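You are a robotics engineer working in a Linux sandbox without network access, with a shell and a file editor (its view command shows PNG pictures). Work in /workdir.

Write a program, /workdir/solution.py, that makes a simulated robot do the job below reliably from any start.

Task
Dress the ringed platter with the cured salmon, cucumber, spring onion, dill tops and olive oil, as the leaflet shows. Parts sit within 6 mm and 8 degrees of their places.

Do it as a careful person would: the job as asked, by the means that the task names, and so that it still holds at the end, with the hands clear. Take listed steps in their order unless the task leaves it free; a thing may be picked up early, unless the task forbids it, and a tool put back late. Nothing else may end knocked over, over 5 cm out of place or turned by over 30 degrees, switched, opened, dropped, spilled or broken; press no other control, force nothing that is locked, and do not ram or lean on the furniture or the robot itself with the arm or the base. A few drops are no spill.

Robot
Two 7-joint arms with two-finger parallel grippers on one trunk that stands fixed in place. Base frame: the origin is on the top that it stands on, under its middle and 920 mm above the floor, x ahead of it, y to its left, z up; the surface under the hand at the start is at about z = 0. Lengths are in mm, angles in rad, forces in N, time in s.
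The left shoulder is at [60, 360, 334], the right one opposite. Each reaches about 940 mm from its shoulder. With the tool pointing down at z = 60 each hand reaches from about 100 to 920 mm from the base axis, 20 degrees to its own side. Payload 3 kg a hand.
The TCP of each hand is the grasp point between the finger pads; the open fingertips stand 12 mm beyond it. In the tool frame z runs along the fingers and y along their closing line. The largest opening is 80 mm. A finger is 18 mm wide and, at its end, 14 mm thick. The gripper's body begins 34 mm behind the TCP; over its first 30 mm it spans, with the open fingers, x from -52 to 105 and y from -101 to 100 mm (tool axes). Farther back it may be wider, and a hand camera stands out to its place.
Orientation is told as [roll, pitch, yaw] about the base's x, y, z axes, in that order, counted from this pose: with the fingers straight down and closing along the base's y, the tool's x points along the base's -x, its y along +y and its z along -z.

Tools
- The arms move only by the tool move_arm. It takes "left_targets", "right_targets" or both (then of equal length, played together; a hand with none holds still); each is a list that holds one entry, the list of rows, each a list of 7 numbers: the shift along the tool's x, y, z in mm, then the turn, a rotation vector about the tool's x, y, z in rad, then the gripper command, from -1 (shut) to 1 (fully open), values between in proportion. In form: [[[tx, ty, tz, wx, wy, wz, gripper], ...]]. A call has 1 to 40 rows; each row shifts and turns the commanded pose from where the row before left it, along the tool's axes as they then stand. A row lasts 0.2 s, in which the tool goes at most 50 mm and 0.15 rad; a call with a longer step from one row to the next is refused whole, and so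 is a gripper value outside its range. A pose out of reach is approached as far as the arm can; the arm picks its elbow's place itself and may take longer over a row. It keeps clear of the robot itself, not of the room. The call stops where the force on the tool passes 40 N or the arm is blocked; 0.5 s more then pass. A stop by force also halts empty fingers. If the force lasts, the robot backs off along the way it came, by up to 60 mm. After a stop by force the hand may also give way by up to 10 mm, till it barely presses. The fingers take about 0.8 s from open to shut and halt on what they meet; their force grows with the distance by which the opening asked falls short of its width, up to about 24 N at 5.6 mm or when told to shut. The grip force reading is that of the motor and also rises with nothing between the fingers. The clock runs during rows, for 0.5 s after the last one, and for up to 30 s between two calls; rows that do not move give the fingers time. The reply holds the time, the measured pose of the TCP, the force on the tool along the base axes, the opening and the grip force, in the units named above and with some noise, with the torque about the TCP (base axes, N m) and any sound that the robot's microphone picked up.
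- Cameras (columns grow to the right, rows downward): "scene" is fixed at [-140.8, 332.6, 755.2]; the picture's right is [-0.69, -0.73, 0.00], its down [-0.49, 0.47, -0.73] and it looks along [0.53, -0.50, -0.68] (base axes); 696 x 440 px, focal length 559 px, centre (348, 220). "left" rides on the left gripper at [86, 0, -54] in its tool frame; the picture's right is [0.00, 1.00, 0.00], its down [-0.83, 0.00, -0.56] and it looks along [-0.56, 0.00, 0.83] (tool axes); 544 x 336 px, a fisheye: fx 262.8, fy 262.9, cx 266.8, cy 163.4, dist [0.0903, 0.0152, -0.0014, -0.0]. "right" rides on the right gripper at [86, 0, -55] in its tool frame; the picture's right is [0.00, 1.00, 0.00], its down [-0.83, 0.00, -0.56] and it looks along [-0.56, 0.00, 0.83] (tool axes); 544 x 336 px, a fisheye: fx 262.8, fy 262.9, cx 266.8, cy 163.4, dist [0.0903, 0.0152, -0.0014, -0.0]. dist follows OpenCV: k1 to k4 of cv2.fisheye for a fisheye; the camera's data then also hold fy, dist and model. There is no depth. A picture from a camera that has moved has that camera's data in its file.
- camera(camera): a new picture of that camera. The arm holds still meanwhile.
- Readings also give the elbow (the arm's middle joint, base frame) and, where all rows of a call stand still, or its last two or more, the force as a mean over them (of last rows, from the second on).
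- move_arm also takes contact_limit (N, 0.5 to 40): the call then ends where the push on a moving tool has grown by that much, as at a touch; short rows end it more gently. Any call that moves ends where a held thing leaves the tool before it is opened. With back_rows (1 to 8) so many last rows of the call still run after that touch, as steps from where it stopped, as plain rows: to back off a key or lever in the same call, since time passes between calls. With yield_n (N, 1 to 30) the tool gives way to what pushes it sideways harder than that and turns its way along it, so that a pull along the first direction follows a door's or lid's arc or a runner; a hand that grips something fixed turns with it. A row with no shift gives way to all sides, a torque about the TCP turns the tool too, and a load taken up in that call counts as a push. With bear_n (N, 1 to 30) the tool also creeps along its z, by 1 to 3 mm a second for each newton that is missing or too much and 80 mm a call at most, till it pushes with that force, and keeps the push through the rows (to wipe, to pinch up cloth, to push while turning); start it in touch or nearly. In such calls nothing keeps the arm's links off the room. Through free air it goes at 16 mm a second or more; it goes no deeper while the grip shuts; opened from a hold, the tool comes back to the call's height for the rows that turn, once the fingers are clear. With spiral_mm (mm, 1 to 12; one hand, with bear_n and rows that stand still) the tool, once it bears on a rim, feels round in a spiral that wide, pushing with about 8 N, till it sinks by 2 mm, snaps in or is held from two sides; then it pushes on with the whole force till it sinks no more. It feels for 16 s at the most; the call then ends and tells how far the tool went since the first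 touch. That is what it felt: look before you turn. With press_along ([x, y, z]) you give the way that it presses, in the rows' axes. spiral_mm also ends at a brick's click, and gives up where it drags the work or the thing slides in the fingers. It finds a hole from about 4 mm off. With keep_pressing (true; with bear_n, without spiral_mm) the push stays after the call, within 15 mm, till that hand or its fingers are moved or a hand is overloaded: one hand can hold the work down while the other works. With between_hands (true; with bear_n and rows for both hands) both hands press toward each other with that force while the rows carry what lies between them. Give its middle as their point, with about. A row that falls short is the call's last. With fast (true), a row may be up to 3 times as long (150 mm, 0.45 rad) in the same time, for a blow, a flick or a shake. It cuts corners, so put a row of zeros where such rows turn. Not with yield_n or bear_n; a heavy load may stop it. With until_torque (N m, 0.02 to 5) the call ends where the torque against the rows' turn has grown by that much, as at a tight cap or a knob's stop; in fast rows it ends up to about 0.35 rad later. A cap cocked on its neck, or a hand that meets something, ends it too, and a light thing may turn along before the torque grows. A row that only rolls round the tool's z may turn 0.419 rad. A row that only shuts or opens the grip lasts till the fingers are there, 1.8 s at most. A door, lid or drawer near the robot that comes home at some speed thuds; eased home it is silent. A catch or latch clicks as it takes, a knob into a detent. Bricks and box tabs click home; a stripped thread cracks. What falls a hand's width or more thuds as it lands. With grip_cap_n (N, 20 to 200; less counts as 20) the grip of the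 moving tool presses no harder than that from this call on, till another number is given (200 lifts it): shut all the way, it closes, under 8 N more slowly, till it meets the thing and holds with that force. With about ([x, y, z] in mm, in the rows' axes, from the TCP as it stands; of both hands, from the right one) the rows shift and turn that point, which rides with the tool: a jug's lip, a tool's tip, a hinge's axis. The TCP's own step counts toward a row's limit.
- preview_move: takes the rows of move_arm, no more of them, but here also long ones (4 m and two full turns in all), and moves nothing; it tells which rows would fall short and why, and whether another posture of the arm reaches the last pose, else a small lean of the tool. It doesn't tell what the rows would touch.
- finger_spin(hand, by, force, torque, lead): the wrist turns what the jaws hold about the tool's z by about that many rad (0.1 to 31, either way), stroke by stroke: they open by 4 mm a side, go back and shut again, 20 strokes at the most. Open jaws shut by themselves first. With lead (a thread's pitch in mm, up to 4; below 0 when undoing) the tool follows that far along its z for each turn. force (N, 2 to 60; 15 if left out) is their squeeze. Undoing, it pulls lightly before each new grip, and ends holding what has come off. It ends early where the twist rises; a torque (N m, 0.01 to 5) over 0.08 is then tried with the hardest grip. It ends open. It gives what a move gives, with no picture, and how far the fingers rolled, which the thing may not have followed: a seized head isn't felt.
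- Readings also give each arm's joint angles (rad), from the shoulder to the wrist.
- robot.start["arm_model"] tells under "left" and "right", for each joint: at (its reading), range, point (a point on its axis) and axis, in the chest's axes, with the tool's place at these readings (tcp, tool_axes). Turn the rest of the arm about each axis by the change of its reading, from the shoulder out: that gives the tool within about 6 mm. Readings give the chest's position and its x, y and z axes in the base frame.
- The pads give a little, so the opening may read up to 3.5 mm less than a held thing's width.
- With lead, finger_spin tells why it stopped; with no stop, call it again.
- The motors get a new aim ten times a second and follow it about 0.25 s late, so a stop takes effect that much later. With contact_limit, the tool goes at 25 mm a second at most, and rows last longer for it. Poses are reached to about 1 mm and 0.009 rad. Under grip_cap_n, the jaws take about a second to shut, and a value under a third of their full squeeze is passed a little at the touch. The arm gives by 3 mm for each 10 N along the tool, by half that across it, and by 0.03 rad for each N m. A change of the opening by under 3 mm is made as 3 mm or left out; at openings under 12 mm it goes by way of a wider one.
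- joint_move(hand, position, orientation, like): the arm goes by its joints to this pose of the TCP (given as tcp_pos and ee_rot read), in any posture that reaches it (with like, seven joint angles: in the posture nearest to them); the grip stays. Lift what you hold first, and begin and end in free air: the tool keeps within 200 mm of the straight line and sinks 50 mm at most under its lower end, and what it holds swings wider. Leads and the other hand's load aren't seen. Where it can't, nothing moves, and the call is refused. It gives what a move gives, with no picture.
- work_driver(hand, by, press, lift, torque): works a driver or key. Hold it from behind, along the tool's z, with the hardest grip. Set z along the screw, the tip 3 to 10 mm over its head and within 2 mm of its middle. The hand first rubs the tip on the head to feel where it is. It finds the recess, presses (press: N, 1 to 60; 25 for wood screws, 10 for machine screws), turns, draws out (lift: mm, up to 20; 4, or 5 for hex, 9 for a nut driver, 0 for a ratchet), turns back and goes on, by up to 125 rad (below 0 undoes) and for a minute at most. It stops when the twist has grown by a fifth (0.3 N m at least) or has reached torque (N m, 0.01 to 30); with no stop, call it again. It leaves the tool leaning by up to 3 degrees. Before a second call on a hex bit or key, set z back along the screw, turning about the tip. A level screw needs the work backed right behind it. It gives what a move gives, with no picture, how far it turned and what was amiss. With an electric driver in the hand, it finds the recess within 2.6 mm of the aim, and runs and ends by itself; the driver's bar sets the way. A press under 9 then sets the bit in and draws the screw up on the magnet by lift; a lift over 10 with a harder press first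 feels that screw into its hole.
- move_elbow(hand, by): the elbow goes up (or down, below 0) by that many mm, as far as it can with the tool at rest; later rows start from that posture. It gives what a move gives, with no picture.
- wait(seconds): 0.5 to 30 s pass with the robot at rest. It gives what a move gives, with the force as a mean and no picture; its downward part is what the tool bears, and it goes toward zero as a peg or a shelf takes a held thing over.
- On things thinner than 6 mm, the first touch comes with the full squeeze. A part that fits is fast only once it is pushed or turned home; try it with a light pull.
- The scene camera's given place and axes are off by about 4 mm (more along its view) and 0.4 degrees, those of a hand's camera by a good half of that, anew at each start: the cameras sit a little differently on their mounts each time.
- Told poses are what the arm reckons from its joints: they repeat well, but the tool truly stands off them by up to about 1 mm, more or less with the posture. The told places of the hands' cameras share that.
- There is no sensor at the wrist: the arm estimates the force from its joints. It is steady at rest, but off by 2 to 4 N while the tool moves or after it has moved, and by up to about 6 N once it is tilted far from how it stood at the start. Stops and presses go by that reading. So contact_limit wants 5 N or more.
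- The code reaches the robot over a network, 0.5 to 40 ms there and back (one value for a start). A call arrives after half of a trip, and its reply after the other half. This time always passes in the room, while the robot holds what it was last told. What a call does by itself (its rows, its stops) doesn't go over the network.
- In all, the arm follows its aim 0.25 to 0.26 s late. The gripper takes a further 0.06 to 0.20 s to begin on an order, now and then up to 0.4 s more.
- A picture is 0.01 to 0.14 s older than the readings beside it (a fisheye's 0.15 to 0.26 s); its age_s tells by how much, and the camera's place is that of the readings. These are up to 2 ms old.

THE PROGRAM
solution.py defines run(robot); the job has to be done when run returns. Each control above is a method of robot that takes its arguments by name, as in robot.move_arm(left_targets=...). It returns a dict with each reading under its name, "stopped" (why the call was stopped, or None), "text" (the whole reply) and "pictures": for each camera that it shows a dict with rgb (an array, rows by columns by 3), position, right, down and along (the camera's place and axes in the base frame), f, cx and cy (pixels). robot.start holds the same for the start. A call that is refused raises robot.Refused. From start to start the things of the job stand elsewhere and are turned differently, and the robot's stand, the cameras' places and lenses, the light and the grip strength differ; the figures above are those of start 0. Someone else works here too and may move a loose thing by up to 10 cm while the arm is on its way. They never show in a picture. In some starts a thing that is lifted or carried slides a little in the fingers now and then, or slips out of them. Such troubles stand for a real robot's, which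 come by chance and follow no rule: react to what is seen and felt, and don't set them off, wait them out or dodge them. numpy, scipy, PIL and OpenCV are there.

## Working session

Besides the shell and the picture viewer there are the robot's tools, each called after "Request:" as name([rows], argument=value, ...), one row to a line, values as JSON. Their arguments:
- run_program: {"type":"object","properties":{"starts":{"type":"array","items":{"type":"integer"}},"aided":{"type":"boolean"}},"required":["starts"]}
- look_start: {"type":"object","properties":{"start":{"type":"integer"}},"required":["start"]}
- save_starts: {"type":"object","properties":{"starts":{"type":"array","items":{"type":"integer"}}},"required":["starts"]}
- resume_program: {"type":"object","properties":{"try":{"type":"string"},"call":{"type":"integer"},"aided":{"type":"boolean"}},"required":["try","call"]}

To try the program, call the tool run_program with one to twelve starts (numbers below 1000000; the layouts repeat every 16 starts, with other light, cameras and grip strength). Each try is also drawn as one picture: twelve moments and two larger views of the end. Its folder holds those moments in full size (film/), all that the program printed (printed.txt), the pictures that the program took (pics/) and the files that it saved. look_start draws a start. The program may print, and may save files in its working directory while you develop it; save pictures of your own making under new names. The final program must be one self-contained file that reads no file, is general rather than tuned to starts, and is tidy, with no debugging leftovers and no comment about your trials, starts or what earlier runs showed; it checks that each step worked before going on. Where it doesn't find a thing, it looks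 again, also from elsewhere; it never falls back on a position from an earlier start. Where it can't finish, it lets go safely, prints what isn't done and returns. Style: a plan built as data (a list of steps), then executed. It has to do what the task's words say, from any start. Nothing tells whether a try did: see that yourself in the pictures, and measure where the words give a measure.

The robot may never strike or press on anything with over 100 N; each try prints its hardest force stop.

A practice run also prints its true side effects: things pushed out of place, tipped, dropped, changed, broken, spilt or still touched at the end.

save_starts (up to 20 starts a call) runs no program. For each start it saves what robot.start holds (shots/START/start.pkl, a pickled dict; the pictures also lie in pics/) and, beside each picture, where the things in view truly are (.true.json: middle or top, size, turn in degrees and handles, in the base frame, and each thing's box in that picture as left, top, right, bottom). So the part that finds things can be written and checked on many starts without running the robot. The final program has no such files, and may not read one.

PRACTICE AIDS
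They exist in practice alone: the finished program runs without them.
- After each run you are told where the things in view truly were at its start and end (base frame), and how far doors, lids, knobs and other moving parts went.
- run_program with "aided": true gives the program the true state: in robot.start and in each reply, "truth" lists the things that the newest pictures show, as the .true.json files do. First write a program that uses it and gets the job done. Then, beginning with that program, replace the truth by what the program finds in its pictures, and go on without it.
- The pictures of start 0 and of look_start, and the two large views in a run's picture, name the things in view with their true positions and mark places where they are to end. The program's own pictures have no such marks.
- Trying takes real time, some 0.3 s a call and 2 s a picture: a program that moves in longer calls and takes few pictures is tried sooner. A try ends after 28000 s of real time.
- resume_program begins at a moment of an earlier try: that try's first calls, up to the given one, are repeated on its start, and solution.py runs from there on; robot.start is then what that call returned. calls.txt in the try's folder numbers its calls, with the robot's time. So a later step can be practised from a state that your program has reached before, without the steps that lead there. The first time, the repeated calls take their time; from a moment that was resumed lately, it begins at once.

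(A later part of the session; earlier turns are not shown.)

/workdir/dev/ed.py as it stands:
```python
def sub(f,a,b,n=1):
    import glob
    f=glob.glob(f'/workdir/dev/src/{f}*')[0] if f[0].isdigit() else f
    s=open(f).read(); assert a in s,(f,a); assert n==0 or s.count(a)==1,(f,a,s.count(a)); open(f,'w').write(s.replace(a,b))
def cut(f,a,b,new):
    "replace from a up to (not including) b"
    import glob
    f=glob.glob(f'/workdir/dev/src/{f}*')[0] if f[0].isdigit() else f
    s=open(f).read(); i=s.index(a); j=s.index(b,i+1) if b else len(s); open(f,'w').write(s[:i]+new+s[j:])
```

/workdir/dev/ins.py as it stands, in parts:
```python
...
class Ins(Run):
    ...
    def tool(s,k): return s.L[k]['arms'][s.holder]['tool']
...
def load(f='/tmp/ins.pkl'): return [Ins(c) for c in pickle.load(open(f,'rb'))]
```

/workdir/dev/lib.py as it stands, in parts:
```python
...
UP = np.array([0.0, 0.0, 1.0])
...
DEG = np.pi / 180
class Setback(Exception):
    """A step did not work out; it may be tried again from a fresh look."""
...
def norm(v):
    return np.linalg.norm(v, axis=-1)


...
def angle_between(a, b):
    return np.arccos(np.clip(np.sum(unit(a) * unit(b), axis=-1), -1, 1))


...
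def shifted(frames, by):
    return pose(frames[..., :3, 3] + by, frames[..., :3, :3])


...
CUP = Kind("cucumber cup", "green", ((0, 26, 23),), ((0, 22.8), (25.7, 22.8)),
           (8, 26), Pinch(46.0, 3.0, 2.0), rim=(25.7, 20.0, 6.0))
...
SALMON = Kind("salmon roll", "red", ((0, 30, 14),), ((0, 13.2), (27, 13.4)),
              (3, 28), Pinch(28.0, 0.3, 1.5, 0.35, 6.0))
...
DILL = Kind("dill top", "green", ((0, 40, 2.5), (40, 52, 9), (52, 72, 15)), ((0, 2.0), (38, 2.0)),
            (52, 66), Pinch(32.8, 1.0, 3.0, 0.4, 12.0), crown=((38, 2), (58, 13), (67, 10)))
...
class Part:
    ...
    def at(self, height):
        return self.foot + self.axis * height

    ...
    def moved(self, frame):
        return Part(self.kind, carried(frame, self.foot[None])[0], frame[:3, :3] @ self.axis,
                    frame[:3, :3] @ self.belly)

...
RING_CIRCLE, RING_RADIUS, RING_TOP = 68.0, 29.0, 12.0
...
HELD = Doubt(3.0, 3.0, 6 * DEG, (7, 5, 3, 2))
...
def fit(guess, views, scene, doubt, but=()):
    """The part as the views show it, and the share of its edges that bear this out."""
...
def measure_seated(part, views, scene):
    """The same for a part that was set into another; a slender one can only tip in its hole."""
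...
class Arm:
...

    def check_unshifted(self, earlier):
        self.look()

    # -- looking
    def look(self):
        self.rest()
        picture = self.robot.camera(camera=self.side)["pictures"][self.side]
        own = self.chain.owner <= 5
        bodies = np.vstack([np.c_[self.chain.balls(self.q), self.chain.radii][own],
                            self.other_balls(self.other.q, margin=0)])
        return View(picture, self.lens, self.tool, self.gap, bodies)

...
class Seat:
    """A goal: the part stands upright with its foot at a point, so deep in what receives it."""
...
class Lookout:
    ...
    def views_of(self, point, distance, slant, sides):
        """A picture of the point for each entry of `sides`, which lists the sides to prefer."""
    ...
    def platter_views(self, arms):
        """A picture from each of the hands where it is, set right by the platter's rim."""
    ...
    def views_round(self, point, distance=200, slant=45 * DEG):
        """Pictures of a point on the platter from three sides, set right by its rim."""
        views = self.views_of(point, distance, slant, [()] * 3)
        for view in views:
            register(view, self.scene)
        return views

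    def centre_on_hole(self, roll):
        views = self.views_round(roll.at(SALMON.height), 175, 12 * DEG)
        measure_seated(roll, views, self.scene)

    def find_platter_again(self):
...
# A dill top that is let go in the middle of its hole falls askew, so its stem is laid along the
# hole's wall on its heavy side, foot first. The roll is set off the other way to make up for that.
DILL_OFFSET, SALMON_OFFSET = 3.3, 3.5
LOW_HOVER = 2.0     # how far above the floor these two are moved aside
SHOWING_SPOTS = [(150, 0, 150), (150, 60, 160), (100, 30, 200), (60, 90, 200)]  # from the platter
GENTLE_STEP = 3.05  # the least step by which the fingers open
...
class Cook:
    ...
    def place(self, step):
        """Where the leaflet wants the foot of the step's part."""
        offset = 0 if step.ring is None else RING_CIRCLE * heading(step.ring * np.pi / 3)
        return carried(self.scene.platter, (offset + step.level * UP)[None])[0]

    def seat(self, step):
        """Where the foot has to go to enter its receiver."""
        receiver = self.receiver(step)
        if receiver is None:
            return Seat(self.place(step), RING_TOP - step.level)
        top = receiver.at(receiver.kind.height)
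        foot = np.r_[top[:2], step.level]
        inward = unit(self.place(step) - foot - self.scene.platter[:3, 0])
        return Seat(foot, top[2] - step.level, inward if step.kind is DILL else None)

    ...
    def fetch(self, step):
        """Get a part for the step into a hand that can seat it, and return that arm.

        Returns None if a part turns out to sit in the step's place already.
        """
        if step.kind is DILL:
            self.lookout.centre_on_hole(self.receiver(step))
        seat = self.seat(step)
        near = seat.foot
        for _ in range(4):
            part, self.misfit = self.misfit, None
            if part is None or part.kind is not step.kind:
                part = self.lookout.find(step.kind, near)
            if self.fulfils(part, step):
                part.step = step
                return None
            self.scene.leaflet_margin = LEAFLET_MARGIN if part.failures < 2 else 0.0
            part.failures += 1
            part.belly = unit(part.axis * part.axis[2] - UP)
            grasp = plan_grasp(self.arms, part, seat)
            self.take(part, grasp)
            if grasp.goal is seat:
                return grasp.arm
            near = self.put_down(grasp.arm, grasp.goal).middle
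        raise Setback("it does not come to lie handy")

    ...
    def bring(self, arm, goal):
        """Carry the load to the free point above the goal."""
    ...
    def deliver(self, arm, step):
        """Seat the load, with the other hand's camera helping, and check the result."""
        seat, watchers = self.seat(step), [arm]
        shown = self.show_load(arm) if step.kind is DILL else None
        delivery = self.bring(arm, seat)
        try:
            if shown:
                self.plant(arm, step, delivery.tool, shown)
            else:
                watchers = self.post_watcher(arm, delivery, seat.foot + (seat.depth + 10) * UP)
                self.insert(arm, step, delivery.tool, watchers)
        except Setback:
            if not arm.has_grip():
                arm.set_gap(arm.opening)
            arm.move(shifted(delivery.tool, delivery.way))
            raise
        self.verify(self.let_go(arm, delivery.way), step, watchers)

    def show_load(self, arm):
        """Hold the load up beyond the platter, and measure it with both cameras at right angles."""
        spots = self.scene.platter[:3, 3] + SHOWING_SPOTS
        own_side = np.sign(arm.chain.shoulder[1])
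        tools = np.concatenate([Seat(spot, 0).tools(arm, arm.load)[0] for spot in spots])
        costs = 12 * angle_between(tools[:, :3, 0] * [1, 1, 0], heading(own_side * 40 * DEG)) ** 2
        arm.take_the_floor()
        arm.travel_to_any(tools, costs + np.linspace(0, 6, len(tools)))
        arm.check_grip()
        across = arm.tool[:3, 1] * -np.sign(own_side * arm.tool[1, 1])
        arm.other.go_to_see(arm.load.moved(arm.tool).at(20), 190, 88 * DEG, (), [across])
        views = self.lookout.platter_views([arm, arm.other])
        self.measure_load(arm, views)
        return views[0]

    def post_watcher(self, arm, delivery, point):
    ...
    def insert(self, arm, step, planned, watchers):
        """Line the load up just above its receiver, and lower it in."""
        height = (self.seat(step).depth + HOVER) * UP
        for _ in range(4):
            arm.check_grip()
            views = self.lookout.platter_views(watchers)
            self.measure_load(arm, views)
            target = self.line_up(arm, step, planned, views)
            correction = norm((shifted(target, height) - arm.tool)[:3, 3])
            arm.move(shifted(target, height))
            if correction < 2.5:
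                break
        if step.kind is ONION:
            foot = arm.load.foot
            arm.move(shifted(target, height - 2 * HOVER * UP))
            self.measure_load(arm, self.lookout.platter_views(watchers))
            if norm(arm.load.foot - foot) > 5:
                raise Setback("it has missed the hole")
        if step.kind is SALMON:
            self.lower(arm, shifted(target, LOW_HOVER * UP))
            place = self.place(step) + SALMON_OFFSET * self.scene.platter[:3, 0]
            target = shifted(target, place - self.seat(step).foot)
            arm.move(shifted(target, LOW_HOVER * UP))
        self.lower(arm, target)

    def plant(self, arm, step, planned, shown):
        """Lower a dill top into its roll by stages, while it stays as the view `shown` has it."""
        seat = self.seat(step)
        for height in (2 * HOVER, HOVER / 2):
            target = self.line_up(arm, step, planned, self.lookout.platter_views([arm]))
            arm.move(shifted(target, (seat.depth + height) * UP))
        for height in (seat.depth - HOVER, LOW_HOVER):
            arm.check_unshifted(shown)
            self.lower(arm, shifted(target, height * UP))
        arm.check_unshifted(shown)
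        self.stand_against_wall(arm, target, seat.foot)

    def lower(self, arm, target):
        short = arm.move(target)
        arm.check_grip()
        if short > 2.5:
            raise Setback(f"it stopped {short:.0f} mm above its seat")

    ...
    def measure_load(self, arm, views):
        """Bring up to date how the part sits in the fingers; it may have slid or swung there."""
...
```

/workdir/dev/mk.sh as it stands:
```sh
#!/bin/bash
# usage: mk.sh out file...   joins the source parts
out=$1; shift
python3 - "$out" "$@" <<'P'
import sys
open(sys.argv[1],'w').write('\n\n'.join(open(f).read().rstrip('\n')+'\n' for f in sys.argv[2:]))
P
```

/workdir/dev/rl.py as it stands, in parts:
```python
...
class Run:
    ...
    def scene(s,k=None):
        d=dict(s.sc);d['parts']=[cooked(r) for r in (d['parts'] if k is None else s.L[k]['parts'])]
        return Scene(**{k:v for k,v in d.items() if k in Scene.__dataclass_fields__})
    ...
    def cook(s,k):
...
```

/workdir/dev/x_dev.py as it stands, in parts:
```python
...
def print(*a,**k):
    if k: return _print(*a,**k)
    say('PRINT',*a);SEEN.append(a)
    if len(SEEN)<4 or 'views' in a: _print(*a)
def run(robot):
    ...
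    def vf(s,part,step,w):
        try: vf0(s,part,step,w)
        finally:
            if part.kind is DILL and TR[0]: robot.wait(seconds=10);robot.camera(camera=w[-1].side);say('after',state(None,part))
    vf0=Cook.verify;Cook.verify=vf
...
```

View /workdir/v/a.png

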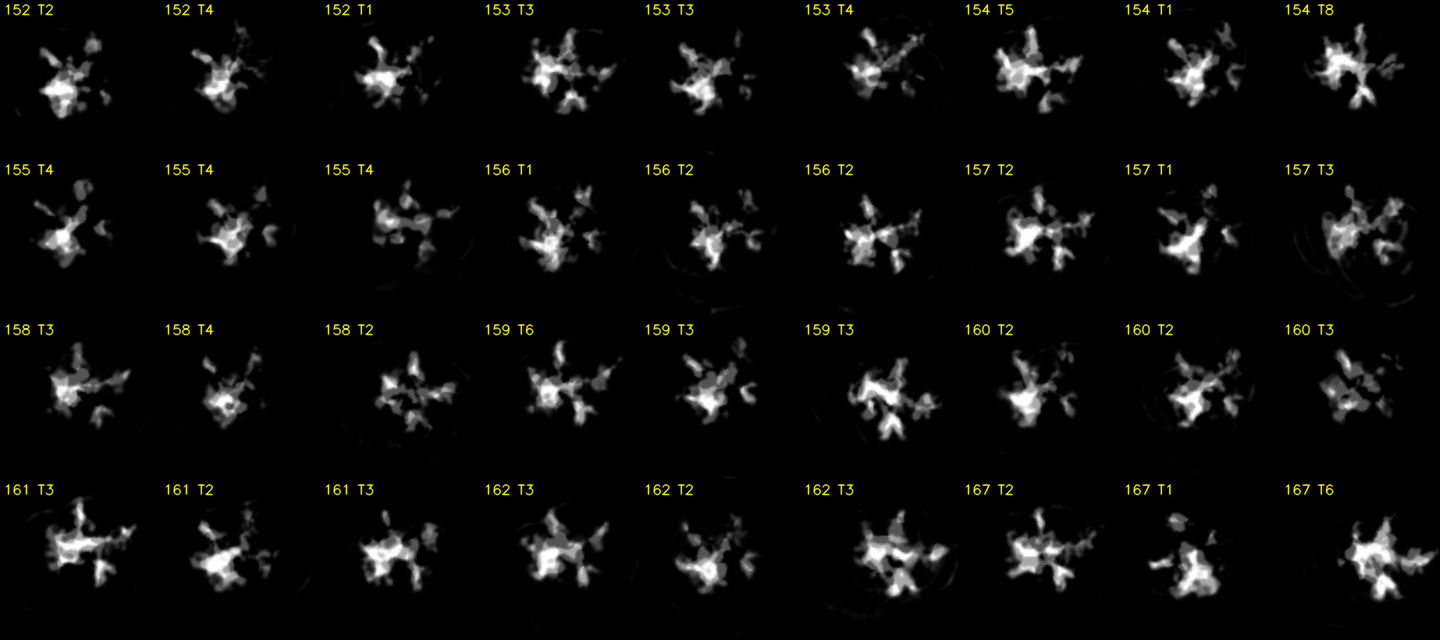

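```bash
cd /workdir/dev; export OMP_NUM_THREADS=1; cat > /tmp/e.py <<'E'
from ed import *
sub('60','''    def check_unshifted(self, earlier):
        self.look()
''','''    def check_unshifted(self):
        """Look whether the load has slewed toward a finger, which the hand's camera sees well."""
        known = self.load.moved(self.tool)
        seen, agreement = fit(known, [self.look()], self.scene, HELD)
        if abs((seen.foot - known.foot) @ self.tool[:3, 1]) > 1.7 or 0 < agreement < 0.3:
            raise Setback("it has shifted in the fingers")
''')
sub('80','''    def centre_on_hole(self, roll):
        views = self.views_round(roll.at(SALMON.height), 175, 12 * DEG)
        measure_seated(roll, views, self.scene)
''','''    def measure_from_above(self, part):
        views = self.views_round(part.at(part.kind.height), 175, 12 * DEG)
        measure_seated(part, views, self.scene)
''')
sub('85','centre_on_hole','measure_from_above')
sub('85','''        shown = self.show_load(arm) if step.kind is DILL else None
        delivery = self.bring(arm, seat)
        try:
            if shown:
                self.plant(arm, step, delivery.tool, shown)
''','''        if step.kind is DILL:
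            self.show_load(arm)
        delivery = self.bring(arm, seat)
        try:
            if step.kind is DILL:
                self.plant(arm, step, delivery.tool)
''')
sub('85','''        views = self.lookout.platter_views([arm, arm.other])
        self.measure_load(arm, views)
        return views[0]
''','''        self.measure_load(arm, self.lookout.platter_views([arm, arm.other]))
''')
sub('85','''    def plant(self, arm, step, planned, shown):
        """Lower a dill top into its roll by stages, while it stays as the view `shown` has it."""''','''    def plant(self, arm, step, planned):
        """Lower a dill top into its roll by stages, as long as it stays put in the fingers."""''')
sub('85','''            arm.check_unshifted(shown)
            self.lower(arm, shifted(target, height * UP))
        arm.check_unshifted(shown)
''','''            arm.check_unshifted()
            self.lower(arm, shifted(target, height * UP))
''')
sub('85','''# hole's wall on its heavy side, foot first. The roll is set off the other way to make up for that.
DILL_OFFSET, SALMON_OFFSET = 3.3, 3.5
LOW_HOVER = 2.0     # how far above the floor these two are moved aside
''','''# hole's wall on its heavy side. Roll and cup are set off the other way to make up for that.
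DILL_OFFSET = 3.3
SET_OFF = {CUP: 1.2, SALMON: 4.0}
LOW_HOVER = 2.0     # how far above the floor a roll or a dill top is moved aside
''')
sub('85','''    def seat(self, step):''','''    def aim(self, step):
        return self.place(step) + SET_OFF.get(step.kind, 0) * self.scene.platter[:3, 0]

    def seat(self, step):''')
sub('85','return Seat(self.place(step), RING_TOP - step.level)','return Seat(self.aim(step), RING_TOP - step.level)')
sub('85','''            place = self.place(step) + SALMON_OFFSET * self.scene.platter[:3, 0]
            target = shifted(target, place - self.seat(step).foot)
''','''            target = shifted(target, self.aim(step) - self.seat(step).foot)
''')
sub('85','''        views = self.lookout.platter_views(watchers)
        if step.kind is DILL:
            views = self.lookout.views_round(part.at(58), 165, 12 * DEG)
''','''        if step.kind is DILL:
            views = self.lookout.views_round(part.at(34), 140, 62 * DEG)
        else:
            views = self.lookout.platter_views(watchers)
''')
E
PYTHONPATH=. python3 /tmp/e.py; ./mk.sh lib.py src/*.py; ./mk.sh ../solution.py src/*.py x_dev.py
cat > t58.py <<'E'
import sys,time
from rl import *
r=Run('057_start154')
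for k in (211,229,251):
  for dist,sl in((140,62),(150,70),(160,80)):
    c=r.cook(k);p=c.scene.parts[-1];t=time.time()
    for a in c.arms: a.lens.correction,a.lens.white=r.cal[a.side]
    vs=c.lookout.views_of(p.at(34),dist,sl*DEG,[()]*3)
    print(k,dist,sl,[(round(norm(v.eye-p.at(34))),round(angle_between(v.eye-p.at(34),UP)/DEG),round(np.degrees(np.arctan2(*(v.eye-p.foot)[1::-1])))) for v in vs],round(time.time()-t,1))
E
python3 t58.py 2>&1 | tail -12; cat sim.py | head -50
```

```text
  File "/workdir/dev/t58.py", line 8, in <module>
    vs=c.lookout.views_of(p.at(34),dist,sl*DEG,[()]*3)
  File "/workdir/dev/lib.py", line 1973, in views_of
    views.append(arm.look_at(point, distance, slant, views, toward))
                 ~~~~~~~~~~~^^^^^^^^^^^^^^^^^^^^^^^^^^^^^^^^^^^^^^^
  File "/workdir/dev/lib.py", line 1557, in look_at
    return self.look()
           ~~~~~~~~~^^
  File "/workdir/dev/lib.py", line 1540, in look
    picture = self.robot.camera(camera=self.side)["pictures"][self.side]
              ^^^^^^^^^^^^^^^^^
AttributeError: 'Fake' object has no attribute 'camera'
"kinematic stand-in that runs the whole plan on a mapped scene, without pictures"
import sys,time,pickle,os,glob,lib
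from lib import *
np.set_printoptions(precision=1,suppress=True,linewidth=200)
class Fake:
    class Refused(Exception): pass
    def __init__(s,n):
        s.start=pickle.load(open(f'/workdir/shots/{n%16}/start.pkl','rb'));s.d=dict(s.start,stopped=None);s.way=0;s.n=0
        s.C={k:Chain(s.start['arm_model'][k],np.array([0,0,334.])) for k in ('left','right')}
    def put(s,h,q):
        t=s.C[h].tool_pose(q);s.d.update({h+'_tcp_pos':t[:3,3],h+'_ee_rot':Rotation.from_matrix(t[:3,:3]@DOWNWARD).as_euler('xyz'),h+'_joint angles':q});return s.d
    def joint_move(s,hand,position,orientation,like):
        s.n+=1;s.way+=np.abs(np.array(like)-s.d[hand+'_joint angles']).max();return s.put(hand,np.array(like))
    def move_arm(s,contact_limit=None,**k):
        (key,(rows,)),=k.items();h=key.split('_')[0];c=s.C[h];q=np.array(s.d[h+'_joint angles']);t=c.tool_pose(q)
        for r in rows:
            t=t@pose(r[:3],rotation_matrix(r[3:6]))
            def err(q): d=inverse(t)@c.tool_pose(q);return np.r_[d[:3,3]/1000,rotation_vector(d[:3,:3])]
            for _ in range(2): e=err(q);J=np.array([err(q+1e-5*x)-e for x in np.eye(7)]).T/1e-5;q=q-np.linalg.pinv(J,1e-3)@e
            if c.leeway(q)<0: s.note('joint limit')
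        s.d[h+'_finger_gap']=40*(r[6]+1);return s.put(h,q)
    def wait(s,seconds): return s.d
def scene_for(n):
    if os.path.exists(f'/tmp/scene{n}.pkl'):
        d=vars(pickle.load(open(f'/tmp/scene{n}.pkl','rb')));K={k.name:k for k in (OIL,CUP,CURL,SALMON,ONION,DILL)}
        d['parts']=[Part(K[p.kind.name],p.foot,p.axis) for p in d['parts']];d['unknown']=0;return d
def one(n):
    out=[f'== {n}'];rb=Fake(n);rb.note=out.append;lib.print=lambda s:out.append(s) if s not in out[-3:] and 'to be seen' not in s and 'Not done' not in s else 0
    def survey(s): vars(s.scene).update(scene_for(n))
    def inspect(s,p): s.views_of(p.middle,175,32*DEG,[()]*3);p.inspected=True;return p
    class V:
        def __init__(s,a): s.eye=(a.tool@a.mount)[:3,3]
    Lookout.survey,Lookout.inspect,Lookout.sweep=survey,inspect,lambda s:0
    Arm.look=lambda s:V(s);Arm.has_grip=lambda s:True;Arm.squeeze=lambda s,h:s.set_gap(h.pinch.width)
    lib.fit=lambda g,*a,**k:(g,1);lib.is_gone=lambda *a:False;lib.register=lambda *a:np.zeros(3)
    def verify(s,p,step,*a): p.step=step
    Cook.verify=verify;lib.measure_seated=lambda *a:True
    if not hasattr(Cook,'pw'): Cook.pw,Cook.co=Cook.post_watcher,Cook.attempt
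    W=[];T=[]
    def pw(s,arm,d,point,*a):
        r=s.pw(arm,d,point,*a);e=V(arm.other).eye-point;W.append(f"{norm(e):.0f}/{angle_between(e,UP)/DEG:.0f}/{angle_between(e*[1,1,0],(V(arm).eye-point)*[1,1,0])/DEG:.0f}");return r
    def co(s,step): t=time.time();k=rb.n;s.co(step);T.append(f'{time.time()-t:.0f}s{rb.n-k}')
    Cook.post_watcher,Cook.attempt=pw,co
    if not hasattr(lib,'pg'): lib.pg=lib.plan_grasp
    def pg(arms,p,seat):
        g=lib.pg(arms,p,seat)
        if g.goal is not seat: out.append(f'  stopover {p.kind.name} {p.middle} {p.axis} {g.arm.side} {g.cost:.1f} w{g.holds.pinch.width}')
        return g
    lib.plan_grasp=pg;lib.ATTEMPTS=2
    for f in EXTRAS: f(locals())
```

```bash
cd /workdir/dev; export OMP_NUM_THREADS=1; sed -i 's/^r=Run/class V:\n    def __init__(s,a): s.eye=(a.tool@a.mount)[:3,3]\nArm.look=lambda s:V(s)\nr=Run/' t58.py; python3 t58.py 2>&1 | tail -12
```

```text
211 140 62 [(157, 62, 0), (157, 62, 100), (157, 62, -100)] 0.5
211 150 70 [(150, 70, 20), (150, 70, -80), (150, 70, 140)] 0.7
211 160 80 [(160, 80, -40), (160, 80, 60), (160, 80, 160)] 0.7
229 140 62 [(157, 62, 40), (157, 62, -60), (157, 62, -160)] 0.7
229 150 70 [(150, 70, 40), (150, 70, 140), (150, 70, -100)] 0.7
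229 160 80 [(160, 80, 60), (160, 80, 160), (179, 80, -40)] 1.0
251 140 62 [(157, 62, -20), (174, 62, 80), (157, 62, -160)] 0.5
251 150 70 [(150, 70, -20), (150, 70, 140), (168, 70, -120)] 0.9
251 160 80 [(160, 80, -40), (179, 80, 100), (179, 80, -180)] 2.2
```

```bash
cd /workdir/dev; export OMP_NUM_THREADS=1; sed -i "s/if part.kind is DILL and TR\[0\]: robot.wait(seconds=10);robot.camera(camera=w\[-1\].side);say/if part.kind is DILL and TR[0]: s.lookout.views_round(part.at(40),160,80*DEG);say/" x_dev.py; grep -n "160,80" x_dev.py | cut -c1-80; ./mk.sh ../solution.py src/*.py x_dev.py; python3 sim.py 22 2>&1 | tail -3 | cut -c1-300
```

```text
66:            if part.kind is DILL and TR[0]: s.lookout.views_round(part.at(40)
  stopover dill top [ 524.8 -268.     9.9] [0.1 1.  0.2] right 9.2 w34.8
355/60/70 355/60/110 298/60/60 355/60/100 298/60/120 298/60/60 298/60/120 269/60/78 326/60/50 298/60/50 298/60/120 355/60/60 298/60/120
6s9 2s12 5s11 3s11 2s9 3s9 3s9 14s10 10s10 4s9 2s9 7s11 2s10 8s22 4s18 3s16 way 213
```

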